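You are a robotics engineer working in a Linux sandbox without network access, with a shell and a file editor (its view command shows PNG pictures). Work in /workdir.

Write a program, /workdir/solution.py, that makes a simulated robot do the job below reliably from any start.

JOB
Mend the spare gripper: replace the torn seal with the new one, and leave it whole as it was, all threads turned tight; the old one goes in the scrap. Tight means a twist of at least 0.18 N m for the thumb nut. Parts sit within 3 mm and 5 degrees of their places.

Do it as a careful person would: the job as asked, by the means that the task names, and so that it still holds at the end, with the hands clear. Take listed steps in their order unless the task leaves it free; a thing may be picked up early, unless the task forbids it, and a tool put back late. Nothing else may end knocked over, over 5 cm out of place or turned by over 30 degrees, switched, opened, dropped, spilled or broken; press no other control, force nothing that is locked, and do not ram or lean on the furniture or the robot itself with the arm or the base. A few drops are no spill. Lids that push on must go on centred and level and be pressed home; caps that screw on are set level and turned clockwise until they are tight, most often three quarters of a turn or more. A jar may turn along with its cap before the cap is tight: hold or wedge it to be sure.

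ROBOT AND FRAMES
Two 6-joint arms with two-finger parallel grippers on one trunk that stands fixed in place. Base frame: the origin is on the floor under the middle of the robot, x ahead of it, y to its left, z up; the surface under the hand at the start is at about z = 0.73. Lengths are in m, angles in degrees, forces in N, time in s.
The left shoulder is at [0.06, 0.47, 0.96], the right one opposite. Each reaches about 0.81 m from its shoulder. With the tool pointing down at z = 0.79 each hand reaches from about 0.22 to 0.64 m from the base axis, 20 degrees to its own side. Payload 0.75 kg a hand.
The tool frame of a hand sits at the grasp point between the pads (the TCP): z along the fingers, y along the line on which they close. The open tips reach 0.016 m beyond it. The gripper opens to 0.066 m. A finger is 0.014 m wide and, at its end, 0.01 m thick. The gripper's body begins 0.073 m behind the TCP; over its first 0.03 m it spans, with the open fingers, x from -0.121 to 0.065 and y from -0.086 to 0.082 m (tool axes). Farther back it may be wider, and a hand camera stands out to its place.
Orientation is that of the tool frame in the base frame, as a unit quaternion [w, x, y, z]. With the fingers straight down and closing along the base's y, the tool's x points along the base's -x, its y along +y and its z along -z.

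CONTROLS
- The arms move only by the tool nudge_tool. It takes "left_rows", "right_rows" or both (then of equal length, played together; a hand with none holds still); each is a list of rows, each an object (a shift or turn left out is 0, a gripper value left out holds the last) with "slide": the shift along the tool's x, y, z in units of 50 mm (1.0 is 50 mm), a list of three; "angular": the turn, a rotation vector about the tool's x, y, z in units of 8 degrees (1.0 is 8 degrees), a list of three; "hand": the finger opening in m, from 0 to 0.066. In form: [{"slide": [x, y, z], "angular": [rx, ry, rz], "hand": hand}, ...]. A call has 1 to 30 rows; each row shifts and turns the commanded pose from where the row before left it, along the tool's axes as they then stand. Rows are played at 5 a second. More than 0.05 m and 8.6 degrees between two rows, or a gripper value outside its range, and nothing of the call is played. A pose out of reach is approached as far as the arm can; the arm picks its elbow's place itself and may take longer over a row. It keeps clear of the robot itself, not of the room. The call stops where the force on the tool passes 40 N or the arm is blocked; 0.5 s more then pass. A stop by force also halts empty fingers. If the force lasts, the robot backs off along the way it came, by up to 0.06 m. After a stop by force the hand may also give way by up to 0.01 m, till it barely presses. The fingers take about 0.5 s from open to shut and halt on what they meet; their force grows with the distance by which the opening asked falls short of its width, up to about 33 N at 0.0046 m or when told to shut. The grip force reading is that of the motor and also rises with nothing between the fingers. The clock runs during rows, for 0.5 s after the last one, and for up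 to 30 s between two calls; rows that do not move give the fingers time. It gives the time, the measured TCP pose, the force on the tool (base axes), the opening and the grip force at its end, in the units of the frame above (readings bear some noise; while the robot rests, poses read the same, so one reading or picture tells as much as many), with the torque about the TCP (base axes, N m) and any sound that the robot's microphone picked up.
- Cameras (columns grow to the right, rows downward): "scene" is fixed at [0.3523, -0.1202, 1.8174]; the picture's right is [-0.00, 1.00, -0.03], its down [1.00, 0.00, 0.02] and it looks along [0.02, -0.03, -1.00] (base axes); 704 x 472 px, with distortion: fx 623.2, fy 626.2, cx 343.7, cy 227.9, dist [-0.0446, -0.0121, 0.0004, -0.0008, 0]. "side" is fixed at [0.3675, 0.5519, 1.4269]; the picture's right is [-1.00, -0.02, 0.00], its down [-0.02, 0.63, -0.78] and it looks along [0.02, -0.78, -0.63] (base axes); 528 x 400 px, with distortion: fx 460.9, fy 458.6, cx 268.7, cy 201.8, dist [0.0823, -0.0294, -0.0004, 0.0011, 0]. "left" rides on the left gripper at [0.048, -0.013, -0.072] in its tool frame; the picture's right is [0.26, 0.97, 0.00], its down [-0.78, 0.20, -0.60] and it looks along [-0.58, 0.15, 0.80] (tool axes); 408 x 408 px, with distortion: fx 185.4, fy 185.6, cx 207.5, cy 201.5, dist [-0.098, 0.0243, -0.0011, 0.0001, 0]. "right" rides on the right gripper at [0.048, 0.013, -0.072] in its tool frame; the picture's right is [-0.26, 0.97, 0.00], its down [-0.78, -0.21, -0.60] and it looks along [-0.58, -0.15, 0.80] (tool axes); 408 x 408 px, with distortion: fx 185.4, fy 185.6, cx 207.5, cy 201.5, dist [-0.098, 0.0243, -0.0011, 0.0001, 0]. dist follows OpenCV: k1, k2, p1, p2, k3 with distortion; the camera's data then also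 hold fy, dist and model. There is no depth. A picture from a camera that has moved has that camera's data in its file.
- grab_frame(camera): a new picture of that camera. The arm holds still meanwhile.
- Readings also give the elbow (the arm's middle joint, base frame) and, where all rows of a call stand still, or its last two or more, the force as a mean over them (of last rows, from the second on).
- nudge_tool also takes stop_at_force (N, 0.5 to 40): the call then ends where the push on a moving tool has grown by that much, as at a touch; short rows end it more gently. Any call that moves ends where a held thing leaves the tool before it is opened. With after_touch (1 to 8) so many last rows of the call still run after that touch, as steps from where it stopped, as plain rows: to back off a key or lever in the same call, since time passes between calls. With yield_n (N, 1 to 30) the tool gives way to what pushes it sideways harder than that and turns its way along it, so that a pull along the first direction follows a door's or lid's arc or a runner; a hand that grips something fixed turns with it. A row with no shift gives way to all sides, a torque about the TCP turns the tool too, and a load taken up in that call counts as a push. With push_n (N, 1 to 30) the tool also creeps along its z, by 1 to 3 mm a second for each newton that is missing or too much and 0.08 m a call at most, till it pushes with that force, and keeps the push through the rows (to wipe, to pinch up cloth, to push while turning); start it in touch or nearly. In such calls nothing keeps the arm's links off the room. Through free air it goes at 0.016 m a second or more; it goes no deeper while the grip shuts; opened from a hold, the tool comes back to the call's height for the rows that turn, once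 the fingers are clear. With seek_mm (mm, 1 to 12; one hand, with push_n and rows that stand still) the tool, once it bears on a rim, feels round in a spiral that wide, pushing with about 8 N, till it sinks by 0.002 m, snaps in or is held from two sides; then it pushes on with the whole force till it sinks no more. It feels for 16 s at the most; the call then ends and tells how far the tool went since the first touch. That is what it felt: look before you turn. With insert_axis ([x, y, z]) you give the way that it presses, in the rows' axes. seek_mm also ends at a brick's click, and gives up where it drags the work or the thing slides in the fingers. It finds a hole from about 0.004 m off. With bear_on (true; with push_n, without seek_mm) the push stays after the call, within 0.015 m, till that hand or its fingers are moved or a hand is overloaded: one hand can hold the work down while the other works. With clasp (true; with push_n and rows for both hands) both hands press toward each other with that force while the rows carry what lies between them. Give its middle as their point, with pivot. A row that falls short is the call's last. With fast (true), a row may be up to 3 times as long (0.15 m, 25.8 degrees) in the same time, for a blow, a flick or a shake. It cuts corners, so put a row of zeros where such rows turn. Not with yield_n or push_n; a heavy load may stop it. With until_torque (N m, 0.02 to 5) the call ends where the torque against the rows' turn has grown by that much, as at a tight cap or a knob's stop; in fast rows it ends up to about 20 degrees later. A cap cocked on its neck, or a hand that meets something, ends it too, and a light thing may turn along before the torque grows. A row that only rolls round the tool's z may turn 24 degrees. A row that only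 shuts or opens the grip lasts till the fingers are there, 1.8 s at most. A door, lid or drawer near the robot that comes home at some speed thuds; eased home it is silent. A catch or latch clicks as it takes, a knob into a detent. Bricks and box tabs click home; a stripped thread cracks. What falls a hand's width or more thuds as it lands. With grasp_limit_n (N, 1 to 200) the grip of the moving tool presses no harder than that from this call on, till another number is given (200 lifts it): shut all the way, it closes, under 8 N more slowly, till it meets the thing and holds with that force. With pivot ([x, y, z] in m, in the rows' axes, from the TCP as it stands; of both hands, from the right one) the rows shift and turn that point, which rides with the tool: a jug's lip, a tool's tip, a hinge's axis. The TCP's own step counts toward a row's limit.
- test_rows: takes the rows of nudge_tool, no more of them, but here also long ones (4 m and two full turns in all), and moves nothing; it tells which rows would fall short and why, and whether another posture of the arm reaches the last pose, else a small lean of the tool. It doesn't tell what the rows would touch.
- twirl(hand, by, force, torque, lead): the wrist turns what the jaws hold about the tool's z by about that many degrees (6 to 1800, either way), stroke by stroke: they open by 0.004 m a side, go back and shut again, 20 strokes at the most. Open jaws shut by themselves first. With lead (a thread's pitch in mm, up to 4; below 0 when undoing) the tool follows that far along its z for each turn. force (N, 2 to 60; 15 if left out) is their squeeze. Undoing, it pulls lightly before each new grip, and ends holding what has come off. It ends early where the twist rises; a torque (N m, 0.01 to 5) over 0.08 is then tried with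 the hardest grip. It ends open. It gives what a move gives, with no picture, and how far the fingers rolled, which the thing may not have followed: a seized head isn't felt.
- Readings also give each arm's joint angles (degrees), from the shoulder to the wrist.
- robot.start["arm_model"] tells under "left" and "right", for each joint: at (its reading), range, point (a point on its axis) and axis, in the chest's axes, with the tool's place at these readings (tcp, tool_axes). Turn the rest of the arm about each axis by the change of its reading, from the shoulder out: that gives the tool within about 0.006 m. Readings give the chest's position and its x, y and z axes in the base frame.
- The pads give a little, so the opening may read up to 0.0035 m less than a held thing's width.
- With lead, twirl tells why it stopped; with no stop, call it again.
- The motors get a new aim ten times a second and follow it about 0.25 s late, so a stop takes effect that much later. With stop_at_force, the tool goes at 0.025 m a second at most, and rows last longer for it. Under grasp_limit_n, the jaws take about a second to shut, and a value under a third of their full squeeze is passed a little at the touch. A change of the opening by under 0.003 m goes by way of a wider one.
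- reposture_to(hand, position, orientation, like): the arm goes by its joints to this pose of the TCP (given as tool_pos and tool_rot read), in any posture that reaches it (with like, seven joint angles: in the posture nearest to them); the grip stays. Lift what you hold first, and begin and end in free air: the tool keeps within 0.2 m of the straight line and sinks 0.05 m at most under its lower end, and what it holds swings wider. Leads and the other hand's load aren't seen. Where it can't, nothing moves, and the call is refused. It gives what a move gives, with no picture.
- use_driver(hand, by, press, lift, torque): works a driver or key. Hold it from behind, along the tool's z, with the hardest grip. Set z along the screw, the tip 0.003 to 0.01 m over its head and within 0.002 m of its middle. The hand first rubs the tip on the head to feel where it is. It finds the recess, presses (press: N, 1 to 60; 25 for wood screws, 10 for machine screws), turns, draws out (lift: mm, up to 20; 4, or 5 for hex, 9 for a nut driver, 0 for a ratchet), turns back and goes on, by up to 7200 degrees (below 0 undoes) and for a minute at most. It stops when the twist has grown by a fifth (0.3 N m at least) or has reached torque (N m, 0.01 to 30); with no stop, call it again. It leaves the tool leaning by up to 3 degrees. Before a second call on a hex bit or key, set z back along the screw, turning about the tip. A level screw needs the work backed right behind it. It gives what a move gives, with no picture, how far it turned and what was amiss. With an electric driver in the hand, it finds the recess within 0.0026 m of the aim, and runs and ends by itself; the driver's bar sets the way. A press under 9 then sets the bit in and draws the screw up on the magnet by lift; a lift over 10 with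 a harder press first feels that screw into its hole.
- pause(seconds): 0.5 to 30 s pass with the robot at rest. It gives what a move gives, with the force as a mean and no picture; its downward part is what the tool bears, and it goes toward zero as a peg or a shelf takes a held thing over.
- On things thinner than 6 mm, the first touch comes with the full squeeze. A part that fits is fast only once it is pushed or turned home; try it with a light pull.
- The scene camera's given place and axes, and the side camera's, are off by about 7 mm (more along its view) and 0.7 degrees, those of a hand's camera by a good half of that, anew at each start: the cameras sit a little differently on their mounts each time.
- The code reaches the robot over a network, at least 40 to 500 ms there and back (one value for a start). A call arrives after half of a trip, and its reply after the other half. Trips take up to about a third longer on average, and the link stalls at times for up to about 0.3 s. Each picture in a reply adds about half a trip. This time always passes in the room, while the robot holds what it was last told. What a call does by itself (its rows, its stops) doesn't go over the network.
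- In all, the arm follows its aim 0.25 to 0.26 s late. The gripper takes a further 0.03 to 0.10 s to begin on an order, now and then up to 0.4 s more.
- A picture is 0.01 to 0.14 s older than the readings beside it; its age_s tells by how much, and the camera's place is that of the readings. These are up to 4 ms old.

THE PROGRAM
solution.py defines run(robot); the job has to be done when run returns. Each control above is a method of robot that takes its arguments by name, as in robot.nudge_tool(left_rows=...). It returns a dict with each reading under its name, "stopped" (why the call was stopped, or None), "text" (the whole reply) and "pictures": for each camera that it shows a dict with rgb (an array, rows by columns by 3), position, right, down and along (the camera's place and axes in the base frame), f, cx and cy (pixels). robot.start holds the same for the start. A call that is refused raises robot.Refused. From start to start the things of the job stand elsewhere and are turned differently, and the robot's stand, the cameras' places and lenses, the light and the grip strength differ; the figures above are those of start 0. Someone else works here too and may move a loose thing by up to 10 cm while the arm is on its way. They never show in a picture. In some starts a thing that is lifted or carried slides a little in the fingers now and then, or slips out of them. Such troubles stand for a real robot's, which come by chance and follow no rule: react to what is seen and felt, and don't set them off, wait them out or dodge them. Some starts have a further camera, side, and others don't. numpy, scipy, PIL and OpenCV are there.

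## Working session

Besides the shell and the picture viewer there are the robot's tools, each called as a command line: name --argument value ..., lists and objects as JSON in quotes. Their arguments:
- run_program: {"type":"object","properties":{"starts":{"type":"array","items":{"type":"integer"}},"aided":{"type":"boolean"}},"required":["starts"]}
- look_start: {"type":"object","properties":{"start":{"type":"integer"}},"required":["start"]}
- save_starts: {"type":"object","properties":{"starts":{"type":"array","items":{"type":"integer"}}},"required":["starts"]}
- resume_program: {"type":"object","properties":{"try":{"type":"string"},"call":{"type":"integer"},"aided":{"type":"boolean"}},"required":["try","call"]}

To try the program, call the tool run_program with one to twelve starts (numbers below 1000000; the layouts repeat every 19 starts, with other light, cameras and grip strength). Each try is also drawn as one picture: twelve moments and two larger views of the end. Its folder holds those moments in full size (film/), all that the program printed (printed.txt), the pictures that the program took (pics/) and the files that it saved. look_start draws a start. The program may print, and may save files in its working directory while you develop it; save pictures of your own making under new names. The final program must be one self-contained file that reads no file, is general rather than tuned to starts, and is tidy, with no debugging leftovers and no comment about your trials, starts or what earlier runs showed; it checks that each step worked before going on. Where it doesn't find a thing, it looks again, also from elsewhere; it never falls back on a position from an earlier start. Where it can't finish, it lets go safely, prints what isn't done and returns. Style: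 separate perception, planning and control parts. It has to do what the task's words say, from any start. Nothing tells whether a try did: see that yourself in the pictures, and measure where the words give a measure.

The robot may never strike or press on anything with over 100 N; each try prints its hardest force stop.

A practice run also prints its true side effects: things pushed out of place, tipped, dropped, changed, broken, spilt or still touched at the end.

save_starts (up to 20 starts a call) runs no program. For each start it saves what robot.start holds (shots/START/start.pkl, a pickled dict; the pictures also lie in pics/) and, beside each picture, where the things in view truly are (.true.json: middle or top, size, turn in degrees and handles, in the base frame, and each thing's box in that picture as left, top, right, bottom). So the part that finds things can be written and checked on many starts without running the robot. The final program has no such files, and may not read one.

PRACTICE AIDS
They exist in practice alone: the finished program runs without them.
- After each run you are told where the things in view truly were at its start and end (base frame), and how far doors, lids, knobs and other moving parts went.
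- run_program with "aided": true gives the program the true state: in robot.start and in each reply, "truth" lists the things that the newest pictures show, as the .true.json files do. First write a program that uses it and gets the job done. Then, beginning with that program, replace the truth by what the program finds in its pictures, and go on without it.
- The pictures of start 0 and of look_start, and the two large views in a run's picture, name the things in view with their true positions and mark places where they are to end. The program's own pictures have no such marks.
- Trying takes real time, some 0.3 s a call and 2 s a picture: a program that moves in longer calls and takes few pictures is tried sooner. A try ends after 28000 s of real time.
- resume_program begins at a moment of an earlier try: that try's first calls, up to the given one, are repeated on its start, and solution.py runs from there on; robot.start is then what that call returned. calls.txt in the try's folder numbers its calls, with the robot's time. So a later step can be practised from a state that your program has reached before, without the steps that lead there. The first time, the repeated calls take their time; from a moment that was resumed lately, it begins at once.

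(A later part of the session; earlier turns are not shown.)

```bash
cd /workdir && cat src/f_planning.py
```

```text
# ----------------------------------------------------------------------------
# Planning: grasps, places and routes that keep clear of everything
# ----------------------------------------------------------------------------

SIDE = 0.62                                              # the arms keep within this far of the robot's middle
PLATFORM = box(0.2, 0.8, 0, 0.885, (-0.007, 0))
BOUNDS = [PLATFORM, *(box(1, 0.2, 0, 2, (0, side * (SIDE + 0.2))) for side in (1, -1))]
WRIST = np.concatenate([
    lattice(mm(*range(-45, 41, 12)), mm(*range(-88, 89, 11)), mm(-69)),
    lattice(mm(*range(-125, -45, 11)), mm(*range(-30, 31, 12)), mm(-69)),
    lattice(mm(46, 58, 70), mm(*range(-30, 31, 12)), mm(-62)),
    lattice(mm(-125, 70), mm(-30, -10, 10, 30), mm(-85, -105, -125)),
    lattice(mm(-45, -15, 15, 40), mm(-88, 88), mm(-85, -105)),
    lattice(mm(-45, 0, 45), mm(-45, 0, 45), mm(-140, -170, -200, -230))])


@lru_cache(64)
def hand_points(opening):
    """Points all over the hand, in the tool's frame."""
    jaws = []
    for z in np.arange(16, -70, -7):
        low, high, thick = (np.interp(-z, [-16, 15, 33, 60], values)
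                            for values in ([-7, -13, -19, -28], [8, 14.5, 18, 22], [10, 15, 24, 36]))
        across = opening / 2 + np.linspace(0, thick, 3) * MM
        jaws.append(lattice(np.linspace(low, high, 3) * MM, np.r_[across, -across], [z * MM]))
    return np.concatenate([*jaws, WRIST])


def thing_points(kind):
    """Points all over the box round a thing, in its own frame."""
    low, high = kind.hull.min(0), kind.hull.max(0)
    return lattice(*(np.linspace(a, b, 2 + int((b - a) / (11 * MM))) for a, b in zip(low, high)))


def loaded_points(arm, opening):
    """Points all over a hand and what it holds, in the tool's frame."""
    load = [apply(arm.held.T, thing_points(arm.held.thing.kind))] if arm.held else []
    return np.concatenate([hand_points(opening), *load])


class Terrain:
    """How high everything on the bench reaches over each cell of the map, with a margin all round."""

    def __init__(self, bench, without=None, margin=3.5 * MM):
        self.level = bench.level
        low, raised = np.zeros((2, *MAP_SHAPE), np.float32)
        if bench.tray.loose is not None:
            paint(low, map_pixels(apply(bench.where(bench.tray), TRAY_BOTTOM)), TRAY_FLOOR, 0)
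        for corners in sorted([*BOUNDS, *bench.solids(without)], key=lambda corners: corners[:, 2].max()):
            paint(raised if corners[:, 2].min() > self.level + BODY_UNDER - MM else low, map_pixels(corners),
                  corners[:, 2].max() - self.level + 0.75 * margin, margin)
        self.floor, self.roof = np.maximum(bench.strange, low), BODY_UNDER - margin
        self.height = np.maximum(self.floor, raised)
        self.empty, self.airy = (cv2.distanceTransform(np.uint8(free), cv2.DIST_L2, 5) * CELL
                                 for free in (bench.bare & (self.height == 0), self.height < 70 * MM))

    def clearance(self, T, points):
        points = apply(T, points)
        return (points[:, 2] - self.level - self.height[cells(points)]).min()

    def room(self, T, points):
        """Like clearance, but the points may also lie under the spare gripper's body."""
        points = apply(T, points)
        z, where = points[:, 2] - self.level, cells(points)
        return np.maximum(z - self.height[where], np.minimum(z - self.floor[where], self.roof - z)).min()

    def grounded(self, kind, T):
        """The pose let down or raised on to the table or the tray's floor, if it is near that."""
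        floor = self.level + min(self.floor[cells(apply(T, kind.middle))], TRAY_FLOOR)
        height = apply(T, kind.hull)[:, 2].min() - floor
        return shift(z=-height) @ T if height < 5 * MM else T


class Grasp:
    """A pose of the tool in a thing's frame. It may be taken `spare` less deep; `ready` ones suit the seat."""

    def __init__(self, centre, closing, approach, lean, depth, spare, width, cost, ready):
        approach = rot(np.array(closing) * lean * DEG) @ approach
        self.T = pose(centre + (depth - TIP_REACH) * approach, np.c_[np.cross(closing, approach), closing, approach])
        self.spare, self.width, self.cost, self.ready = spare, width, cost, ready
        self.opening, self.release = min(OPEN, width + 20 * MM), min(OPEN, width + 10 * MM)


DOWN = (0, 0, -1)
LEANS = (0, 12, 20, 28, 35, 42, 49, 55, 66, 78, 90, 102, 114, 125, 131, 138, 145, 152, 166, 180)


def lean_cost(lean):
    """Askew grasps cost more, and most of all those that cannot stand a thing upright or tip an upturned one over."""
    return 0.08 * (lean > 0) + 0.001 * min(lean, 50) + 0.15 * (55 < lean < 125 or lean > 145)


def slab_grasps(kind):
    width, thick = np.ptp(kind.hull, axis=0)[[0, 2]]
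    return [Grasp(mm(0, along, 0), (side, 0, 0), DOWN, lean, depth, depth + thick - 5 * MM, width,
                  0.004 * abs(along) + 0.005 * abs(lean) - 8 * depth, abs(along) <= 20 and abs(lean) <= 20)
            for along in (0, 10, -10, 20, -20, 35, -35, 50, -50, 64, -64) for lean in range(-50, 51, 10)
            for depth in (mm(3.5) if kind is PLATE else mm(3.5, 9)) for side in (1, -1)]


def nut_grasps():
    """By the rim or, on one that lies on its side, by the two faces."""
    rim = [Grasp(mm(0, 0, 10), (side, 0, 0), DOWN, -side * lean, 8 * MM, 9 * MM, 24.5 * MM, lean_cost(lean), lean == 0)
           for lean in LEANS for side in (1, -1) if lean or side > 0]
    return rim + [Grasp(mm(0, 0, 8), (0, 0, side), (0, -1, 0), 0, 8 * MM, 6 * MM, NUT_HIGH, 0.45, False)
                  for side in (1, -1)]


def finger_grasps():
    """By the blade or the socket, across the finger's width or its thickness."""
    grasps = []
    for side in (1, -1):
        wide, thin = (side, 0, 0), (0, side, 0)
        for lean in [way * lean for lean in LEANS for way in (1, -1) if lean or way > 0]:
            best = mm(0, -3, 45), wide, 8, 19.5, 0.25 * (side > 0 and lean == 0), lean == 0
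            for centre, closing, depth, width, cost, ready in (
                    best, (mm(0, -6, 62), wide, 6, 19.5, 0.3, False), (mm(0, -4, 44), thin, 5, 16, 0.4, False),
                    (mm(0, 0, 18), wide, 5, 25.5, 0.3, False), (mm(0, 0, 18), thin, 5, 24, 0.3, False)):
                grasps.append(Grasp(centre, closing, DOWN, lean, depth * MM, 6.5 * MM, width * MM,
                                    cost + lean_cost(abs(lean)), ready))
    return grasps


GRASPS = {kind: sorted(grasps, key=lambda grasp: grasp.cost) for kind, grasps in [
    (NUT, nut_grasps()), (FINGER, finger_grasps()),
    *((kind, slab_grasps(kind)) for kind in (PLATE, NEW_SEAL, TORN_SEAL))]}


class Hold:
    """How a hand holds a thing, or is going to: T is the thing's pose in the tool's frame."""

    def __init__(self, thing, grasp, T):
        self.thing, self.grasp, self.T = thing, grasp, T


class Plan:
    """Which arm takes the thing from its place with the tool where, and at which pose it lets it go."""

    def __init__(self, arm, hold, place, tool, goal, cost):
        self.arm, self.hold, self.place, self.tool, self.goal, self.cost = arm, hold, place, tool, goal, cost
        self.final = False


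def backed(T, distance):
    return T @ shift(z=-distance)


def hover_height(hold):
    """How far back from a grasp the finger tips are clear of the thing."""
    return min(TIP_REACH - apply(hold.T, hold.thing.kind.hull)[:, 2].min() + 30 * MM, 70 * MM)


def strain(arm, T):
    """A cost for how near a pose comes to the arm's limits; infinite beyond them."""
    room = arm.linkage.room(arm.linkage.angles(T) - arm.calibration.offsets(arm.side))
    return np.inf if room < 3 * DEG else 0.12 * max(0.0, 1 - room / (20 * DEG))


def forearm_clear(arm, T, terrain):
    elbow, wrist = arm.linkage.chain(arm.linkage.angles(T))[1][2:4]
    girth = mm(0, 0, -45) + lattice(mm(-35, 0, 35), mm(-35, 0, 35), [0])
    return terrain.clearance(np.eye(4), (np.linspace(elbow, wrist, 14)[:, None] + girth).reshape(-1, 3)) > 0


def roll_of(arm, T):
    return arm.linkage.angles(T)[5]


def points_down(T):
    """Whether a pose of the tool is steep enough to work with."""
    return T[2, 2] < -np.cos(56 * DEG) and abs(T[2, 1]) < np.sin(40 * DEG)


def grasps_for(kind, rest):
    """The grasps with which a thing can be laid down in that rest."""
    return [grasp for grasp in GRASPS[kind] if points_down(rest @ grasp.T)]


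def ready_grasps(kind, bound=np.inf):
    return [grasp for grasp in GRASPS[kind] if grasp.ready and grasp.cost <= bound]


def feasible_grasps(arm, thing, place, terrain, grasps):
    """Those of the grasps that this arm can make on a thing at this place, as (cost, tool pose, hold)."""
    for grasp in grasps:
        for alike in thing.kind.alike if thing.kind is NUT else [np.eye(4)]:
            T = place @ alike @ grasp.T
            if not points_down(T):
                continue
            points = hand_points(grasp.opening)
            short = max(0.0, 0.5 * MM - terrain.room(T, points)) / -T[2, 2]
            if short > grasp.spare:
                continue
            cost = grasp.cost + max(strain(arm, T), strain(arm, backed(T, 45 * MM)))
            if cost == np.inf:
                continue
            T = backed(T, short)
            hold = Hold(thing, grasp, inv(T) @ place @ alike)
            if (all(terrain.room(backed(T, back), points) > 0 for back in mm(0, 15, 30)) and
                    terrain.clearance(backed(T, hover_height(hold)), points) > 0 and forearm_clear(arm, T, terrain)):
                repeats = sum(np.linalg.norm(gap(T, other)[3:]) < 25 * DEG for other in thing.tried)
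                yield cost + 16 * short + 0.15 * repeats, T, hold


def askew(hold, goal):
    """Where the hand would have to lean far, a small thing is let go tilted and drops into place."""
    kind, T = hold.thing.kind, goal @ inv(hold.T)
    lean, most = np.arcsin(T[2, 0]), {NUT: 20 * DEG, FINGER: 12 * DEG}.get(kind, 0)
    angle = np.clip(lean - np.clip(lean, -38 * DEG, 27 * DEG), -most, most)
    if not angle:
        return goal
    tilted = T @ turn(y=-angle) @ hold.T
    move = apply(goal, kind.middle) - apply(tilted, kind.middle)
    return shift(*move[:2], apply(goal, kind.hull)[:, 2].min() - apply(tilted, kind.hull)[:, 2].min()) @ tilted


def best_goal(arm, hold, start, goals, terrain, bound=np.inf):
    """The cheapest of the goals (cost, pose) at which the hand can let the thing go, and its cost."""
    best, back, roll = None, inv(hold.T), roll_of(arm, start)
    points = hand_points(hold.grasp.release)
    for cost, goal in goals:
        if cost >= bound:
            break
        if not points_down(goal @ back):
            continue
        goal = askew(hold, goal)
        T = goal @ back
        cost += strain(arm, T) + 0.04 * abs(roll_of(arm, T) - roll)
        if cost < bound and strain(arm, backed(T, 45 * MM)) < np.inf:
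            short = max(0.0, -terrain.clearance(T, points))
            T, cost = shift(z=short) @ T, cost + 6 * short + 60 * max(short - 4.5 * MM, 0)
            if (short < 9 * MM and cost < bound and terrain.clearance(backed(T, 30 * MM), points) > 0 and
                    forearm_clear(arm, T, terrain)):
                best, bound = shift(z=short) @ goal, cost
    return best, bound


def plan_transfer(arm, thing, place, goals, terrain, grasps):
    """The cheapest pair of a grasp and a goal, or None."""
    plan = None
    for cost, T, hold in feasible_grasps(arm, thing, place, terrain, grasps) if goals else ():
        bound = plan.cost if plan else np.inf
        if hold.grasp.cost + goals[0][0] + 0.05 >= bound:
            break
        cost += 0.02 * abs(roll_of(arm, T) - arm.q[5])
        goal, rest = best_goal(arm, hold, T, goals, terrain, bound - cost)
        if goal is not None and cost + rest < bound:
            plan = Plan(arm, hold, place, T, goal, cost + rest)
    return plan


def seat_goals(bench, thing):
    return [(0.0, bench.stand @ bench.seat_of(thing) @ alike) for alike in thing.kind.alike]


def tray_goals(bench):
    """Poses for a seal in the tray: flat in its middle if the hand has room there."""
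    goals = [(0.01 * abs(x) + 0.003 * abs(y) + 0.02 * abs(tilt),
              bench.where(bench.tray) @ shift(x * MM, y * MM, TRAY_FLOOR) @ TORN_SEAL.resting((0, tilt)) @ alike)
             for x in (0, 5, -5) for y in (0, 14, -14) for tilt in (0, 8, -8, 16, -16, 24, -24)
             for alike in TORN_SEAL.alike]
    return sorted(goals, key=lambda goal: goal[0])


def distance_to_lane(points, start, end):
    lane = end - start
    part = np.clip(np.sum((points - start) * lane, -1) / (np.sum(lane * lane, -1) + 1e-9), 0, 1)
    return np.linalg.norm(points - start - part[..., None] * lane, axis=-1)


def spot_costs(bench, thing, spots, near):
    """Spots cost more the longer the ways to and from them are, and the more they are in other things' ways."""
    kind, home = thing.kind, bench.stand[:2, 3]
    out = np.linalg.norm(spots - home, axis=1)
    cost = (0.5 if kind.slab else 0.25) * (out + np.linalg.norm(spots - near[:2], axis=1)) + np.maximum(out - 0.33, 0)
    for other in bench.things:
        for place in (None if other.seated else bench.where(other), other.spot) if other is not thing else ():
            if place is not None:
                there, sizes = place[:2, 3], np.minimum([kind.radius, other.kind.radius], 0.06)
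                tall = (kind is FINGER) != (other.kind is FINGER)
                away = np.minimum(distance_to_lane(spots, home, there), distance_to_lane(there, home, spots))
                cost += (2 if tall else 0.5) * np.maximum(sizes.max() + 35 * MM - away, 0)
                cost += 6 * np.maximum(sizes.sum() + (80 if tall and (kind.slab or other.kind.slab) else 45) * MM - np.linalg.norm(spots - there, axis=1), 0)
    return cost


def table_goals(bench, thing, worker, arm, terrain, rest, near):
    """Poses on the bare table that the arm reaches, and from which the worker can take the thing on."""
    kind, roomy = thing.kind, Terrain(bench, thing, 10 * MM)
    onward = ready_grasps(kind, 0.04) if rest[2, 2] > 0.9 else grasps_for(kind, kind.rests[int(rest[2, 2] < -0.9)])
    spots = lattice(*(np.arange(low, high, 0.01) for low, high in zip(MAP_LOW, MAP_HIGH)), [bench.level])
    reach = np.max([np.linalg.norm((spots - each.linkage.shoulder)[:, :2], axis=1) for each in (worker, arm)], 0)
    usable = (terrain.empty[cells(spots)] > (35 if kind.slab else 25) * MM) & (reach < 0.6)
    spots, reach = spots[usable], reach[usable]
    costs = spot_costs(bench, thing, spots[:, :2], near) + np.maximum(reach - 0.48, 0) + 6 * np.maximum(reach - 0.54, 0)
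    costs += 3 * np.maximum(55 * MM - terrain.empty[cells(spots)], 0) + 3 * np.maximum(0.115 - terrain.airy[cells(spots)], 0)
    turns = [turn(z=yaw * DEG) @ rest for yaw in range(0, 360, 15 if kind.slab else 30)]
    footprints = np.array([apply(T, thing_points(kind)) for T in turns])
    goals, tried = [], np.zeros((0, 3))
    for k in np.argsort(costs):
        if sum(cost < costs[k] + 0.1 for cost, _ in goals) > 90 or len(tried) > 120:
            break
        if np.all(np.linalg.norm(tried - spots[k], axis=1) > 19 * MM):
            tried = np.r_[tried, spots[k:k + 1]]
            for j in np.flatnonzero(terrain.empty[cells(spots[k] + footprints)].min(1) > 12 * MM):
                goal = shift(*spots[k]) @ turns[j]
                again = (extra + cost for ground, extra in ((roomy, 0), (terrain, 0.3))
                         for cost, _, _ in feasible_grasps(worker, thing, goal, ground, onward) if cost < 0.45)
                goals += [(costs[k] + cost, goal) for cost in islice(again, 1)]
    return sorted(goals, key=lambda goal: goal[0])


def plan_move(bench, arms, thing, destination):
    """The next move toward the destination: straight there, or else to the table for a better grasp."""
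    worker, kind, terrain = arms[0], thing.kind, Terrain(bench, thing)
    place = bench.where(thing) if thing.seated else terrain.grounded(kind, bench.where(thing))
    if destination != "table":
        goals, grasps = ((seat_goals(bench, thing), ready_grasps(kind)) if destination == "seat" else
                         (tray_goals(bench), GRASPS[kind]))
        plan = plan_transfer(worker, thing, place, goals, terrain, grasps)
        if plan:
            plan.final = True
            return plan
    for rest in kind.rests:
        grasps, plans = grasps_for(kind, rest), []
        for arm in arms:
            if any(feasible_grasps(arm, thing, place, terrain, grasps)):
                goals = table_goals(bench, thing, worker, arm, terrain, rest, place[:3, 3])
                plans.append(plan_transfer(arm, thing, place, goals, terrain, grasps))
        if any(plans):
            return min(filter(None, plans), key=lambda plan: plan.cost)
    return None


def adjusted(bench, plan):
    """The plan's grasp on the thing as it is now seen to lie; None if that differs much, or leaves the hand no room."""
    thing = plan.hold.thing
    moved, T = gap(plan.place, bench.where(thing)), bench.where(thing) @ inv(plan.place) @ plan.tool
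    if np.linalg.norm(moved[:3]) > 9 * MM or np.linalg.norm(moved[3:]) > 9 * DEG:
        return None
    level = shift(z=plan.tool[2, 3] - T[2, 3]) @ T
    cramped = Terrain(bench, thing, 1 * MM).room(level, hand_points(plan.hold.grasp.opening)) < -4 * MM
    return None if cramped and not thing.seated else T


def reserve_spots(bench, worker, helper):
    """Keeps the nearest room for the cover plate, and room where the new seal can change hands."""
    for thing, arm in ((bench.seal, helper), (bench.plate, worker)):
        near, terrain = bench.where(thing)[:3, 3], Terrain(bench, thing)
        goals = table_goals(bench, thing, worker, arm, terrain, thing.kind.rests[0], near)
        thing.spot = goals[0][1] if goals else None


def way_out(arm, bench):
    """The shortest level shift that brings a held thing out from under the spare gripper's body, or None."""
    points = apply(inv(bench.stand) @ arm.tool @ arm.held.T, thing_points(arm.held.thing.kind))
    points = points[points[:, 2] < BODY_TOP - 10 * MM]
    if not len(points):
        return None
    outward = np.arctan2(*points.mean(0)[1::-1])
    terrain, hand = Terrain(bench), hand_points(arm.width)
    for distance in np.arange(0, 0.1, 3 * MM):
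        for angle in outward + np.array([0, 20, -20, 40, -40, 60, -60]) * DEG:
            away = distance * rot((0, 0, angle))[:, 0]
            if np.all(np.abs(points + away)[:, :2] < PLATE.hull.max(0)[:2] + 9 * MM, 1).any():
                continue
            move = shift(*bench.stand[:3, :3] @ away)
            if not distance or terrain.clearance(shift(z=6 * MM) @ move @ arm.tool, hand) > -3 * MM:
                return move if distance else None
    return None


def inward(points):
    """The shift along y that brings the points well within the sides of the work space."""
    limit = SIDE - 8 * MM
    return max(-limit - points[:, 1].min(), 0) + min(limit - points[:, 1].max(), 0)


def route(arm, goal, terrain, points, margin):
    """Poses that lead to the goal as low as they can, drawn taut over whatever is in the way."""
    track = [arm.tool, *trace(arm.tool, goal, arm.angles_for, 12 * MM)]
    aside = [0, *(inward(apply(T, points)) for T in track[1:-1]), 0]
    track = [shift(y=y) @ T for y, T in zip(aside, track)]
    heights = [min(T[2, 3] + max(0.0, margin - terrain.clearance(T, points)),
                   max(track[0][2, 3], goal[2, 3], terrain.level + 0.27 - (points @ T[2, :3]).min())) for T in track]
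    poses, here = [], 0
    while True:
        poses.append(shift(z=heights[here] - track[here][2, 3]) @ track[here])
        if here == len(track) - 1:
            return poses
        ahead = 1 + np.flatnonzero([*aside[here + 1:-1], 1])[0]
        slopes = (np.array(heights[here + 1:][:ahead]) - heights[here]) / np.arange(1, ahead + 1)
        here += 1 + np.flatnonzero(slopes > slopes.max() - 0.1 * MM)[-1]


def viewpoint(arm, target, height, terrain, yaw=0.0):
    """A pose from which the hand's camera has a point in sight: over it, or as near as the arm gets. Or None."""
    outward = unit(target[:2] - arm.linkage.shoulder[:2])
    facing, points = np.arctan2(outward[1], outward[0]), loaded_points(arm, OPEN)
    for back in np.arange(0, 0.26, 0.03):
        T = upright((*(target[:2] - back * outward), terrain.level + height), yaw + facing * min(back / 0.09, 1)) @ FLIP
        T = shift(z=np.clip(30 * MM - terrain.clearance(T, points), 0, max(0.33 - height, 0))) @ T
        if strain(arm, T) < 0.06 and terrain.clearance(T, points) > 20 * MM:
            return T
    return None


def search_pattern(centre, stand):
    """Looks that cover the spare gripper and ever wider rings round a point, as (target, height, yaw, radius)."""
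    def ring(radius, angles):
        targets = [centre + radius * rot((0, 0, angle * DEG))[:, 0] for angle in angles]
        return np.maximum(targets, (PLATFORM[:, 0].max() + 0.03, -SIDE, 0))

    angles = np.array([180, 60, -60, 120, -120, 0])
    return [(centre, 0.2, 0, 0.12), (centre, 0.2, 90, 0.15), (stand, 0.27, 0, 0.12), (centre, 0.2, -90, 0.15),
            *((target, 0.2, 0, 0.15) for target in ring(0.11, angles)),
            *((target, 0.28, 0, 0.2) for target in ring(0.22, angles)),
            *((target, 0.15, angle / 2, 0.15) for target, angle in zip(ring(0.08, angles - 30), angles - 30)),
            *((target, 0.24, 45, 0.2) for target in ring(0.33, range(0, 360, 40)))]


def home_of(arm):
    return upright((0.3, 0.75 * arm.linkage.shoulder[1], TABLE + 0.32)) @ FLIP
```

```bash
cd /workdir && cat src/f_rake.py src/c_models.py src/a_geometry.py
```

```text
# ----------------------------------------------------------------------------
# Planning: pushing a thing out of a nook in which the hand cannot take it
# ----------------------------------------------------------------------------

RAKE_GRASPS = [Grasp(mm(0, -7, 68), (side, 0, 0), DOWN, 0, 6 * MM, 0, 19.5 * MM, 0, False) for side in (1, -1)]
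PRONGS, RUN_UP, STEP_IN = 12 * MM, 9 * MM, 45 * MM       # the jaws' opening; the ways to the thing and down behind it
SLIDES = np.arange(0.015, 0.26, 0.015)
STANCES = sorted(((0.004 * lean + 0.04 * (yaw % 180 > 0) + 10 * abs(aside) + 12 * height,
                   turn(*lean * DEG * rot((0, 0, bearing * DEG))[:, 0]) @ turn(z=yaw * DEG) @ FLIP, aside, height)
                  for lean in (0, 10, 20, 32) for bearing in range(0, 360, 45) if lean or not bearing
                  for yaw in range(0, 360, 90) for aside in mm(0, 8, -8) for height in mm(2.5, 8.5)),
                 key=lambda stance: stance[0])


class Pusher:
    """An arm's bare jaws or, with the plan that takes it by its tip, a loose finger that reaches deeper."""

    def __init__(self, arm, rake=None):
        self.arm, self.rake, self.cost = arm, rake, 0.3 if rake else 0.0
        self.points = hand_points(rake.hold.grasp.width if rake else PRONGS)
        if rake:
            self.points = np.r_[self.points, apply(rake.hold.T, thing_points(FINGER))]

    def fits(self, T, terrain):
        return terrain.room(T, self.points) > 0 and strain(self.arm, T) < 0.1

    def gets_away(self, T, terrain):
        above = backed(T, STEP_IN)
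        return (terrain.clearance(above, self.points) > 0 and strain(self.arm, above) < 0.1 and
                self.fits(backed(T, STEP_IN / 2), terrain) and forearm_clear(self.arm, T, terrain))

    def starts(self, points, way, terrain):
        """Poses of the tool with which it stands right behind the points, as (cost, pose), the cheapest first."""
        lowest = points[:, 2].min()
        ground = lowest if lowest > terrain.level + BODY_UNDER else terrain.level
        frame = upright((*points.mean(0)[:2], ground), np.arctan2(way[1], way[0]))
        rear, top = apply(inv(frame), points)[:, 0].min(), points[:, 2].max() - ground
        for cost, stance, aside, height in STANCES:
            turned = apply(stance, self.points)
            above = turned[:, 2] - turned[:, 2].min()
            offset = (rear - RUN_UP - turned[above < top, 0].max(), aside - turned[above < 6 * MM, 1].mean(),
                      height - turned[:, 2].min())
            T = frame @ shift(*offset) @ stance
            if height < top - 4 * MM and self.fits(T, terrain) and self.gets_away(T, terrain):
                yield self.cost + cost, T


def openness(arms, point, terrain):
    """The share of the ways round in which a hand could stand upright on the table at a point."""
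    poses = [upright((*point[:2], terrain.level + 25 * MM), yaw * DEG) @ FLIP for yaw in range(0, 360, 30)]
    return np.mean([terrain.clearance(T, hand_points(OPEN)) > 0 and min(strain(arm, T) for arm in arms) < 0.06
                    for T in poses])


def slides(bench, arms, thing, terrain):
    """The directions in which a thing can slide, each with the merits of where it gets to, step by step."""
    kind, base, tight = thing.kind, bench.height_of(thing), Terrain(bench, thing, 0.0)
    barred = ((tight.height if base > BODY_UNDER else tight.floor) > base + 3 * MM) | ~bench.inland
    core = thing_points(kind)
    core = apply(bench.where(thing), core - np.clip(core - kind.middle, -4 * MM, 4 * MM))

    def snags(move):
        return barred[cells(core + move)].sum()

    def merit(end):
        out = min(np.linalg.norm((end - bench.stand[:3, 3])[:2]), 0.15)
        return np.sqrt(openness(arms, end, terrain)) + 3 * out + 8 * min(terrain.empty[cells(end)], 25 * MM)

    for angle in np.arange(0, 360, 15) * DEG:
        way = rot((0, 0, angle))[:, 0]
        lengths = list(takewhile(lambda length: snags(length * way) <= snags(0), SLIDES))
        if len(lengths) > 1:
            yield way, [merit(core.mean(0) + length * way) - 1.2 * length - (length < 0.025) for length in lengths]


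def plan_push(bench, arms, thing):
    """What to push a thing with, and the tool's poses where the stroke starts and ends; or None."""
    before, after, pushers = Terrain(bench), Terrain(bench, thing), [Pusher(arm) for arm in arms]
    for finger, arm in product(bench.fingers, arms):
        if finger is not thing and finger.loose is not None:
            place, terrain = bench.where(finger), Terrain(bench, finger)
            pushers += [Pusher(arm, Plan(arm, hold, place, T, place, cost))
                        for cost, T, hold in islice(feasible_grasps(arm, finger, place, terrain, RAKE_GRASPS), 1)]
    points = apply(bench.where(thing), thing_points(thing.kind))

    @lru_cache(None)
    def still_stuck(*move):
        T = shift(*move) @ bench.where(thing)
        T = shift(z=bench.ground(apply(T, thing.kind.middle), thing) - bench.level - bench.height_of(thing)) @ T
        return not any(any(feasible_grasps(arm, thing, T, after, GRASPS[thing.kind])) for arm in arms)

    best, bound = None, -np.inf
    for (way, merits), pusher in product(sorted(slides(bench, arms, thing, after), key=lambda slide: -max(slide[1])), pushers):
        for cost, start in pusher.starts(points, way, before) if max(merits) - pusher.cost > bound else ():
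            if max(merits) - cost <= bound:
                break
            for length, merit in zip(SLIDES, merits):
                end = shift(*(length + RUN_UP) * way) @ start
                if not pusher.fits(end, after):
                    break
                if merit - cost > bound and pusher.gets_away(end, after):
                    worth = merit - cost - 0.6 * still_stuck(*length * way)
                    if worth > bound:
                        best, bound = (pusher, start, end), worth
    return best


# ----------------------------------------------------------------------------
# Perception: what the things look like
# ----------------------------------------------------------------------------
# Every thing has its frame in the middle of its underside, with its length along y.

BODY_TOP, SEAL_THICK, PLATE_THICK = 112 * MM, 10 * MM, 9 * MM
PLATE_TOP = BODY_TOP + SEAL_THICK + PLATE_THICK
BODY_UNDER = 52.7 * MM
STUD_Y, STUD_RADIUS, STUD_TOP = 63 * MM, 2.9 * MM, 142.5 * MM
POST_Y, POST_HALF, POST_TOP = 24 * MM, 5.9 * MM, 148.8 * MM
NUT_RADIUS, NUT_HIGH, NUT_NECK, NUT_COLLAR, NUT_TRAVEL = 12.15 * MM, 16 * MM, 7 * MM, 4 * MM, 6.2 * MM
NUT_THREAD = 6.2 * 2 * np.pi
FINGER_SOCKET, FINGER_HIGH = 26.2 * MM, 78.5 * MM
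BLOCK_HIGH, TRAY_FLOOR = 14 * MM, 3.5 * MM
TABLE = 0.73
TIP_REACH = 16 * MM
OPEN = 0.066


def mm(*values):
    return np.array(values, float) * MM


def jaws_shape(width):
    """The robot's own fingers in the tool's frame, with the edges that the hand's camera sees."""
    shape = Shape()
    for side in (1, -1):
        def at(x, y, z):
            return mm(x, side * y, z) + (0, side * width / 2, 0)
        near, far, inner, back = at(8.6, 0, 15.6), at(-1.7, 0, 15.6), at(-23.1, 5.75, -45), at(14.3, 14.6, -15)
        facing = (0.5, 0, -1)
        shape.line(near, far, facing, facing, outward=(0, -side, 0), look=DARK, pitch=1 * MM)
        shape.line(far, inner, facing, facing, outward=(0, -side, 0), look=DARK, pitch=1.5 * MM)
        shape.line(near, back, facing, facing, outward=(1, 0, 0), look=DARK, pitch=1.5 * MM)
        shape.solid([near, far, inner, at(-28, 7, -60), at(18, 24, -33), at(20, 7, -60), at(22, 36, -50),
                     at(-20, 36, -50), at(22, 30, -68), at(-28, 30, -68)])
    return shape.done()


def finger_shape():
    shape = Shape()
    shape.block(mm(-12.9, -12), mm(12.9, 12), 0, FINGER_SOCKET)
    shape.block(mm(-10, -12.2), mm(10, 7.8), FINGER_SOCKET, FINGER_HIGH, top=(mm(-10, -12.2), mm(10, -4.2)), edges="ts")
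    shape.block(mm(-8.6, -14.9), mm(8.6, -12.2), 50.2 * MM, 78.1 * MM, look=RED, only="outline", pitch=1.5 * MM)
    return shape.done()


def nut_shape():
    shape = Shape()
    for height, up in ((NUT_HIGH, 1), (NUT_COLLAR, -1)):
        shape.circle((0, 0, height), NUT_RADIUS, up, look=YELLOW, only="outline")
    for height, up, bore in ((NUT_HIGH, 1, 3.1 * MM), (0, -1, 3.5 * MM)):
        shape.circle((0, 0, height), bore, up, hole=True, look=NAVY, count=12)
    for angle in np.arange(16) * np.pi / 8:
        ridge, before, after = (rot((0, 0, angle + part * np.pi / 16))[:, 0] for part in (0, -1, 1))
        shape.line(NUT_RADIUS * ridge + (0, 0, NUT_COLLAR), NUT_RADIUS * ridge + (0, 0, NUT_HIGH), before, after,
                   look=YELLOW, only="outline")
    shape.circle((0, 0, 0), NUT_NECK, -1, count=20)
    shape.cylinder((0, 0), NUT_RADIUS, NUT_COLLAR, NUT_HIGH)
    shape.cylinder((0, 0), NUT_NECK, 0, NUT_COLLAR)
    return shape.done()


def slab_shape(half, thick, look, hole_look):
    """A cover plate or a seal, with two slots and two holes."""
    shape = Shape()
    if look == ANY:
        shape.block(-half, half, 0, thick, edges="t")
    else:
        shape.block(-half, half, 0, thick, look=look, only="outline")
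    for end in (1, -1):
        shape.opening((0, end * 26.95 * MM, thick), 7.7 * MM, 17.1 * MM, look=hole_look, pitch=1.5 * MM)
        shape.circle((0, end * STUD_Y, thick), 4.1 * MM, 1, hole=True, look=hole_look, count=20)
    return shape.done()


def stand_shape():
    """The foot and the body of the spare gripper."""
    shape = Shape()
    shape.block(mm(-50.5, -70.5), mm(50.5, 70.5), 0, 5.4 * MM, edges="tb", look=NAVY, only="outline")
    shape.block(mm(-23.5, -74.6), mm(23.5, 74.6), BODY_UNDER, BODY_TOP - 2 * MM, only="outline")
    for end in (1, -1):
        post = np.array([0, end * POST_Y])
        shape.block(post - POST_HALF, post + POST_HALF, BODY_TOP, POST_TOP, edges="t", pitch=1.5 * MM)
        shape.circle((0, end * STUD_Y, STUD_TOP - 1.3 * MM), STUD_RADIUS, 1, only="outline", count=12)
        shape.cylinder((0, end * STUD_Y), STUD_RADIUS, BODY_TOP, STUD_TOP - 1.3 * MM)
        shape.solid(box(12 * MM, 11 * MM, 0, 5 * MM, (0, end * 82 * MM)))
    shape.cylinder((0, 0), 31 * MM, 5 * MM, 22 * MM)
    shape.cylinder((0, 0), 24 * MM, 22 * MM, 53 * MM)
    return shape.done()


def tray_shape():
    shape = Shape()
    shape.block(mm(-60, -105), mm(60, 105), 0, 30 * MM, edges="tb", look=RED, only="outline", pitch=4 * MM)
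    return shape.done()


def box(half_x, half_y, z0, z1, centre=(0, 0)):
    return np.array([[centre[0] + i * half_x, centre[1] + j * half_y, z] for i in (-1, 1) for j in (-1, 1)
                     for z in (z0, z1)])


def lattice(xs, ys, zs):
    return np.stack(np.meshgrid(xs, ys, zs, indexing="ij"), -1).reshape(-1, 3)


def is_blue(lab):
    return lab[..., 2] < -26


def is_olive(lab):
    return (lab[..., 2] > 11) & (lab[..., 1] < 0)


def is_brass(lab):
    """Brass, also where a highlight bleaches it."""
    return ((lab[..., 2] > 15) & (np.abs(lab[..., 1] - 4) < 14)) | ((lab[..., 0] > 92) & (lab[..., 2] > 3))


def is_red(lab):
    return lab[..., 1] > 22


def is_pale(lab):
    return (np.hypot(lab[..., 1], lab[..., 2]) < 15) & (lab[..., 0] > 22)


def is_pale_or_red(lab):
    return is_pale(lab) | (lab[..., 1] > 10)


class Kind:
    """A sort of thing: its shape, its colour at some points, its symmetry and the ways in which it can lie."""

    def __init__(self, shape, colour, skin, symmetry, falls=(), leans=(), body=None):
        self.shape, self.colour, self.skin, self.symmetry = shape, colour, skin, symmetry
        self.body = body or shape.corners
        self.hull = np.concatenate(self.body)
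        self.middle = (self.hull.min(0) + self.hull.max(0)) / 2
        self.radius = np.linalg.norm((self.hull - self.middle)[:, :2], axis=1).max()
        self.slab = self.radius > 0.05
        self.alike = [turn(z=2 * np.pi * k / symmetry) for k in range(symmetry)]
        self.rests = [self.resting(angles) for angles in [(0, 0), *falls]]
        self.leans = [self.resting(angles) for angles in leans]

    def resting(self, angles):
        """The pose that is turned so about x and y, has its middle over the origin and touches the ground."""
        T = turn(*np.array(angles) * DEG)
        return shift(*-apply(T, self.middle)[:2], -apply(T, self.hull)[:, 2].min()) @ T

    def turned(self, rest):
        """The rest at each turn about the upright that looks different, in steps fine enough for a sweep."""
        period = 2 * np.pi / (self.symmetry if abs(rest[2, 2]) > 0.999 else 1)
        stride = min(15 * DEG, 9 * MM / np.linalg.norm(apply(rest, self.hull)[:, :2], axis=1).max())
        return [turn(z=yaw) @ rest for yaw in np.arange(-period / 2, period / 2, stride)]


SLAB_LEANS = [(14, 0), (28, 0), (45, 0), (62, 0), (0, 25), (0, 50), (0, 75), (12, 25), (12, -25)]
SLAB_SKIN = lattice(mm(-18, 18), mm(-66, -44, -22, 0, 22, 44, 66), [PLATE_THICK])
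PLATE = Kind(slab_shape(mm(27.8, 77.7), PLATE_THICK, ANY, DARK), is_pale, SLAB_SKIN, 2, leans=SLAB_LEANS)
NEW_SEAL = Kind(slab_shape(mm(27, 77), SEAL_THICK, BLUE, YELLOW), is_blue, SLAB_SKIN, 2, leans=SLAB_LEANS)
TORN_SEAL = Kind(slab_shape(mm(27, 77), SEAL_THICK, YELLOW, ANY), is_olive, SLAB_SKIN, 2, leans=SLAB_LEANS)
NUT = Kind(nut_shape(), is_brass, lattice(mm(-6, 6), mm(-6, 6), mm(7, 13)), 24, falls=[(90, 0), (180, 0)],
           leans=[(155, 0), (25, 0)])
NUT_REVERSED = shift(z=NUT_HIGH + NUT_COLLAR) @ FLIP
FINGER = Kind(finger_shape(), is_pale_or_red, lattice(mm(-7, 7), mm(0), mm(8, 20, 36)), 1,
              falls=[(0, 90), (0, -90), (87, 0), (-107, 0)], leans=[(25, 0), (-25, 0), (0, 25), (0, -25)])
TRAY = Kind(tray_shape(), is_red, lattice(mm(-50, -25, 0, 25, 50), mm(*range(-90, 91, 30)), [TRAY_FLOOR]), 2,
            body=[box(1.5 * MM, 105 * MM, 0, 30 * MM, mm(x, 0)) for x in (-58.5, 58.5)] +
                 [box(60 * MM, 1.5 * MM, 0, 30 * MM, mm(0, y)) for y in (-103.5, 103.5)])
TRAY_BOTTOM = box(60 * MM, 105 * MM, 0, TRAY_FLOOR)
BLOCK = [box(17 * MM, 60 * MM, 0, BLOCK_HIGH)]
STAND = stand_shape()
from functools import lru_cache
from itertools import islice, product, takewhile

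import cv2
import numpy as np
from scipy.spatial import ConvexHull
from scipy.spatial.transform import Rotation

MM = 1e-3
DEG = np.pi / 180


# ----------------------------------------------------------------------------
# Rigid transforms
# ----------------------------------------------------------------------------

def pose(position=(0, 0, 0), rotation=None):
    T = np.eye(4)
    T[:3, 3] = position
    if rotation is not None:
        T[:3, :3] = rotation
    return T


def rot(vector):
    return cv2.Rodrigues(np.array(vector, float))[0]


def rotvec(R):
    return Rotation.from_matrix(R).as_rotvec()


def shift(x=0.0, y=0.0, z=0.0):
    return pose((x, y, z))


def turn(x=0.0, y=0.0, z=0.0):
    return pose(rotation=rot((x, y, z)))


def inv(T):
    return pose(-T[:3, :3].T @ T[:3, 3], T[:3, :3].T)


def apply(T, points):
    return np.asarray(points) @ T[:3, :3].T + T[:3, 3]


def step(twist):
    """The transform that shifts by twist[:3] and turns by twist[3:]."""
    return pose(twist[:3], rot(twist[3:]))


def gap(A, B):
    """The twist, in A's own axes, that leads from A to B."""
    D = inv(A) @ B
    return np.r_[D[:3, 3], rotvec(D[:3, :3])]


def skew(v):
    return np.array([[0, -v[2], v[1]], [v[2], 0, -v[0]], [-v[1], v[0], 0]])


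def adjoint(T):
    """Maps a twist given in frame T to the frame that T is given in."""
    R = T[:3, :3]
    return np.block([[R, skew(T[:3, 3]) @ R], [np.zeros((3, 3)), R]])


def unit(v):
    v = np.asarray(v, float)
    return v / (np.linalg.norm(v, axis=-1, keepdims=True) + 1e-12)


def wrap(angle, period=2 * np.pi):
    return (angle + period / 2) % period - period / 2


def yaw_of(T):
    return np.arctan2(T[1, 0] - T[0, 1], T[0, 0] + T[1, 1])


def tilt_of(T):
    return np.arccos(np.clip(T[2, 2], -1, 1))


def upright(position, yaw=0.0):
    return pose(position, rot((0, 0, yaw)))


def spread(shift_mm, turn_deg):
    """A diagonal pose covariance from standard deviations."""
    return np.diag(np.r_[np.broadcast_to(shift_mm, 3) * MM, np.broadcast_to(turn_deg, 3) * DEG] ** 2)


FLIP = turn(y=np.pi)
```

```bash
cd /workdir && cat lg.sh pv.py off.py t30.py; ./lg.sh 034_start22 170 215 190
```

```text
#!/bin/bash
# lg.sh run from_call to_call
grep -v "roll \|grip " runs/$1*/dev.txt | awk -v a=$2 -v b=$3 '$1>=a && $1<=b' | sed 's/^ *//; s/   */ /g' | cut -c1-${4:-170}
"""usage: pv.py run cols size pN pN ... -> tmp/m.png with overlays of what was fitted"""
from dev import *
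d=sys.argv[1];cols=int(sys.argv[2]);size=int(sys.argv[3])
log=load_run(d)
files=[list(r['pictures'].values())[0]['file'] for n,k,r in log if n=='grab_frame']
KIND={'finger':FINGER,'thumb nut':NUT,'cover plate':PLATE,'torn seal':TORN_SEAL,'new seal':NEW_SEAL,'scrap tray':TRAY}
ims=[]
for p in sys.argv[4:]:
    zoom=p.endswith('z');p=int(p.rstrip('z'));pic=load_pic(files[p-1]);items=[]
    for name,kw,r in log:
        if name in('locate','search','hold') and kw['pic']==p:
            T=kw['T'] if kw['T'] is not None else kw.get('prior')
            if T is not None: items.append((KIND[kw['name']].shape,inv(kw['mount'] if name=='hold' else kw['camera'])@T,()))
    im=overlay(pic,items,size=size,box=None if zoom else (0,0,408,408)) if items else cv2.resize(pic.rgb[:,:,::-1],(size,size))
    im=np.pad(im[:size,:size],((0,max(0,size-im.shape[0])),(0,max(0,size-im.shape[1])),(0,0))).copy()
    cv2.putText(im,'p%d'%p,(5,20),0,.7,(0,255,255),2);ims.append(im)
while len(ims)%cols: ims.append(ims[0]*0)
cv2.imwrite('tmp/m.png',np.vstack([np.hstack(ims[i:i+cols]) for i in range(0,len(ims),cols)]))
"""offline views of a logged run"""
from dev import *
import glob,re,sys
class R: Refused=Exception
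class Fixed(View):
    camera=None
def job_of(run,ck): return load('runs/%s/ck_%02d.pkl'%(run,ck),R())[1]
_logs={}
def view_of(run,job,p):
    log=_logs.setdefault(run,None) or _logs.__setitem__(run,load_run('runs/'+run)) or _logs[run]
    f=[list(r['pictures'].values())[0]['file'] for n,k,r in log if n=='grab_frame'][p-1]
    kw=[k for n,k,r in log if n in('locate','search','hold','stand') and k['pic']==p][0]
    arm=[a for a in job.arms if a.side==kw['side']][0];arm.reply={**arm.reply,arm.side+'_gripper_width':kw['width']};arm.held=None
    d=json.load(open(f+'.json'));d['rgb']=cv2.imread(f+'.png')[:,:,::-1]
    v=Fixed(arm,d);v.camera=kw['camera'];return v
def fp(T): return 'None' if T is None else '(%.1f %.1f %.1f yaw %.0f tilt %.0f)'%(T[0,3]/MM,T[1,3]/MM,(T[2,3]-TABLE)/MM,yaw_of(T)/DEG,tilt_of(T)/DEG)
from off import *
run='033_start17';job=job_of(run,3);b=job.bench;e=job.hands.eyes
print(fp(b.where(b.tray)))
for p in (14,20,21,22,23,24):
    v=view_of(run,job,p);print(p,e.shows(v,b.tray),fp(e.locate(v,b.tray)),fp(e.search(v,b.tray,b.where(b.tray)[:3,3],.03)))
for run,ck,ps,c in (('033_start5',11,(77,),(.317,-.13,.73)),('033_start15',10,(64,69,73,77,83),(.34,-.12,.73))):
  job=job_of(run,ck);b=job.bench;e=job.hands.eyes
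  f=[f for f in b.fingers if not f.seated and (f.loose is None or tilt_of(f.loose)>.1)][0];b.lose(f,np.array(c))
  for p in ps:
    v=view_of(run,job,p);print(run,p,*[(fp(T),None if T is None else apply(T,FINGER.middle)/MM) for T in(e.search(v,f,np.array(c),.12,l) for l in(0,1))])
174 399 !! MONKEY dropped torn seal at (397.8 -441.8 75.5 yaw 0 tilt 0) v [ 0. -0.04 -0.03] now [([403.0, -437.0, 29.0], 57)]
174 399 >>> trying again: the torn seal slipped out of the jaws
177 408 went right (397.0 -441.1 198.1 yaw 0 lean 0) miss [-0.59 0.74 -0.95] F [ 0.7 -0.4 0.1]
178 408 search p24 scrap tray () (455.5 -445.2 -1.4 yaw -0 tilt 0) m0.64/n134 m0.64/n135 m0.32/n152 true-bel [-1.47 -4.81 1.43] tilt 0 0.2s
178 408 search p24 torn seal (False,) None m0.43/n343 m0.38/n341 m0.28/n344 0.5s
178 408 search p24 torn seal (True,) (389.6 -431.1 24.2 yaw -1 tilt 79) m0.46/n342 m0.49/n329 m0.43/n341 true-bel [ 8.45 -5.84 3.78] tilt 57 3.6s
178 408 plan NONE 0.0s
178 408 push right jaws (389.6 -431.1 24.2 yaw -1 tilt 79) (457.7 -494.3 23.5 yaw 135 lean 0) (430.1 -466.7 23.5 yaw 135 lean 0) 5.6s
179 423 went right (458.6 -494.8 69.1 yaw 135 lean 0) miss [ 0.91 -0.43 0.55] F [ 1.1 -0.5 -1.4]
180 423 locate p25 torn seal (390.9 -418.9 25.4 yaw -0 tilt 79) m0.69/n127 [-0.9 12.2 1.4 | 0.6 0.7 0.9] true-bel [ 7.17 -18. 2.73] tilt 57
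184 439 went right (362.8 -392.1 198.0 yaw -0 lean 0) miss [-0.56 -0.74 -0.99] F [-1.6 -1.6 0.3]
185 439 search p26 scrap tray () (450.2 -444.4 -2.1 yaw -2 tilt 0) m0.98/n137 m0.98/n137 m0.97/n137 true-bel [-0.16 -3.63 2.12] tilt 0 0.2s
185 439 search p26 torn seal (False,) None m0.34/n339 m0.35/n317 m0.29/n301 0.5s
185 439 search p26 torn seal (True,) (389.8 -424.7 20.2 yaw 4 tilt 66) m0.47/n307 m0.48/n328 m0.47/n328 true-bel [ 4.64 -8.13 6.83] tilt 57 3.9s
185 439 plan NONE 0.0s
185 439 push right jaws (389.8 -424.7 20.2 yaw 4 tilt 66) (464.5 -465.4 23.5 yaw 150 lean 0) (430.7 -445.9 23.5 yaw 150 lean 0) 6.9s
186 457 went right (464.5 -464.1 69.3 yaw 150 lean 0) miss [0.01 1.32 0.74] F [-0.6 0.1 -1.3]
187 457 locate p27 torn seal (396.0 -425.8 30.6 yaw -2 tilt 65) m0.65/n84 [-7.1 -0.1 9.9 | -1.6 -1.0 -6.2] true-bel [-1.5 -7.13 -3.67] tilt 57
191 473 went right (362.7 -407.2 197.9 yaw 0 lean 0) miss [ 0.47 -0.91 -1.12] F [ 0.3 0.1 -0.2]
192 473 search p28 scrap tray () (453.5 -444.7 -2.5 yaw -2 tilt 0) m0.99/n129 m0.99/n129 m0.31/n151 true-bel [-1.49 -3.35 2.49] tilt 0 0.2s
192 473 search p28 torn seal (False,) None m0.42/n316 m0.33/n333 m0.27/n272 0.5s
192 473 search p28 torn seal (True,) None m0.45/n289 m0.68/n129 m0.46/n301 3.8s
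193 482 went right (361.6 -405.4 198.8 yaw 90 lean 0) miss [-0.54 0.93 -0.19] F [ 0.1 0.5 -0.4]
194 482 search p29 scrap tray () (465.2 -433.8 -20.2 yaw -2 tilt 0) m0.62/n145 m0.62/n123 m0.12/n121 true-bel [-13.22 -14.23 20.24] tilt 0 0.2s
194 482 search p29 torn seal (False,) None m0.45/n341 m0.43/n337 m0.37/n325 0.5s
194 482 search p29 torn seal (True,) None m0.48/n331 m0.45/n341 m0.45/n342 4.3s
195 492 went right (364.0 -178.5 271.0 yaw -0 lean 0) miss [ 1.15 -1.54 2.01] F [-2. -1.3 -1.5]
196 492 search p30 torn seal (False,) None m0.27/n346 0.2s
196 492 search p30 torn seal (True,) None m0.27/n340 1.1s
197 498 went right (362.8 -405.3 197.9 yaw -90 lean 0) miss [ 0.61 1.04 -1.09] F [ 0. 0.1 -0.8]
198 498 search p31 scrap tray () (454.7 -444.0 -5.0 yaw -2 tilt 0) m0.73/n132 m0.69/n131 m0.28/n121 true-bel [-2.73 -4.03 4.96] tilt 0 0.2s
198 498 search p31 torn seal (False,) None m0.50/n325 m0.48/n326 m0.44/n332 0.6s
198 498 search p31 torn seal (True,) None m0.52/n326 m0.52/n326 m0.52/n327 4.4s
199 508 went right (251.2 -405.1 199.5 yaw 0 lean 0) miss [-0.98 1.21 0.43] F [-0.5 -0.7 -0.4]
200 508 search p32 torn seal (False,) None m0.53/n292 m0.54/n263 m0.54/n263 0.4s
200 508 search p32 torn seal (True,) None m0.53/n292 m0.53/n294 m0.53/n295 3.0s
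201 514 went right (417.3 -310.3 196.4 yaw 0 lean 0) miss [ 0.1 0.76 -2.59] F [2. 0.6 0.4]
202 514 search p33 scrap tray () (482.2 -449.4 -4.1 yaw -2 tilt 0) m0.71/n123 m0.65/n128 m0.61/n128 true-bel [-30.21 1.42 4.15] tilt 0 0.2s
202 514 search p33 torn seal (False,) None m0.48/n343 m0.39/n343 m0.40/n343 0.5s
202 514 search p33 torn seal (True,) None m0.49/n344 m0.48/n344 m0.47/n344 3.8s
203 522 went right (416.3 -502.1 200.8 yaw 0 lean 0) miss [-0.91 -0.48 1.78] F [ 1.3 -0.4 0.5]
204 522 search p34 scrap tray () (455.1 -442.8 -0.9 yaw -2 tilt 0) m0.68/n138 m0.68/n138 m0.26/n142 true-bel [-3.08 -5.24 0.89] tilt 0 0.3s
204 522 search p34 torn seal (False,) None m0.48/n343 m0.46/n345 m0.37/n343 0.6s
204 522 search p34 torn seal (True,) None m0.48/n344 m0.48/n344 m0.48/n344 4.2s
205 531 went right (309.9 -309.5 199.3 yaw -0 lean 0) miss [2.7 1.51 0.3 ] F [ 3.1 2.4 -0.9]
206 531 search p35 torn seal (False,) None m0.40/n182 m0.30/n244 m0.40/n64 0.4s
206 531 search p35 torn seal (True,) None m0.44/n192 m0.81/n82 m0.79/n83 2.6s
207 537 went right (304.9 -500.8 195.5 yaw 0 lean 0) miss [-2.27 0.77 -3.55] F [-1.5 0.4 0. ]
208 537 search p36 torn seal (False,) None m0.49/n272 m0.38/n243 m0.44/n255 0.4s
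208 537 search p36 torn seal (True,) None m0.97/n119 m0.97/n119 m0.97/n120 3.4s
209 545 went right (471.4 -405.5 201.0 yaw 0 lean 0) miss [-0.79 0.87 1.97] F [-2. 0.7 -0.2]
210 545 search p37 scrap tray () (452.8 -442.9 0.2 yaw -2 tilt 0) m0.72/n164 m0.72/n164 m0.56/n105 true-bel [-0.78 -5.15 -0.15] tilt 0 0.2s
210 545 search p37 torn seal (False,) None m0.41/n340 m0.29/n344 m0.27/n343 0.5s
210 545 search p37 torn seal (True,) (397.9 -427.3 28.2 yaw -2 tilt 60) m0.73/n347 m0.73/n347 m0.73/n347 true-bel [-0.17 -5.5 -1.69] tilt 57 3.9s
210 545 plan NONE 0.0s
210 545 push right jaws (397.9 -427.3 28.2 yaw -2 tilt 60) (249.7 -479.7 30.1 yaw 105 lean 32) (316.3 -461.9 30.1 yaw 105 lean 32) 3.0s
211 557 went right (272.6 -491.7 68.3 yaw 105 lean 32) miss [ 2.26 -0.03 0.01] F [ 1.8 0.2 -2.3]
212 557 locate p38 torn seal None m0.82/n11 expected (397.9 -427.3 28.2 yaw -2 tilt 60) true-bel [-0.17 -5.5 -1.69] tilt 57
```

```bash
cd /workdir && python3 pv.py runs/034_start22 3 440 24 25 26 27 28 37
```

```text
(no output)
```

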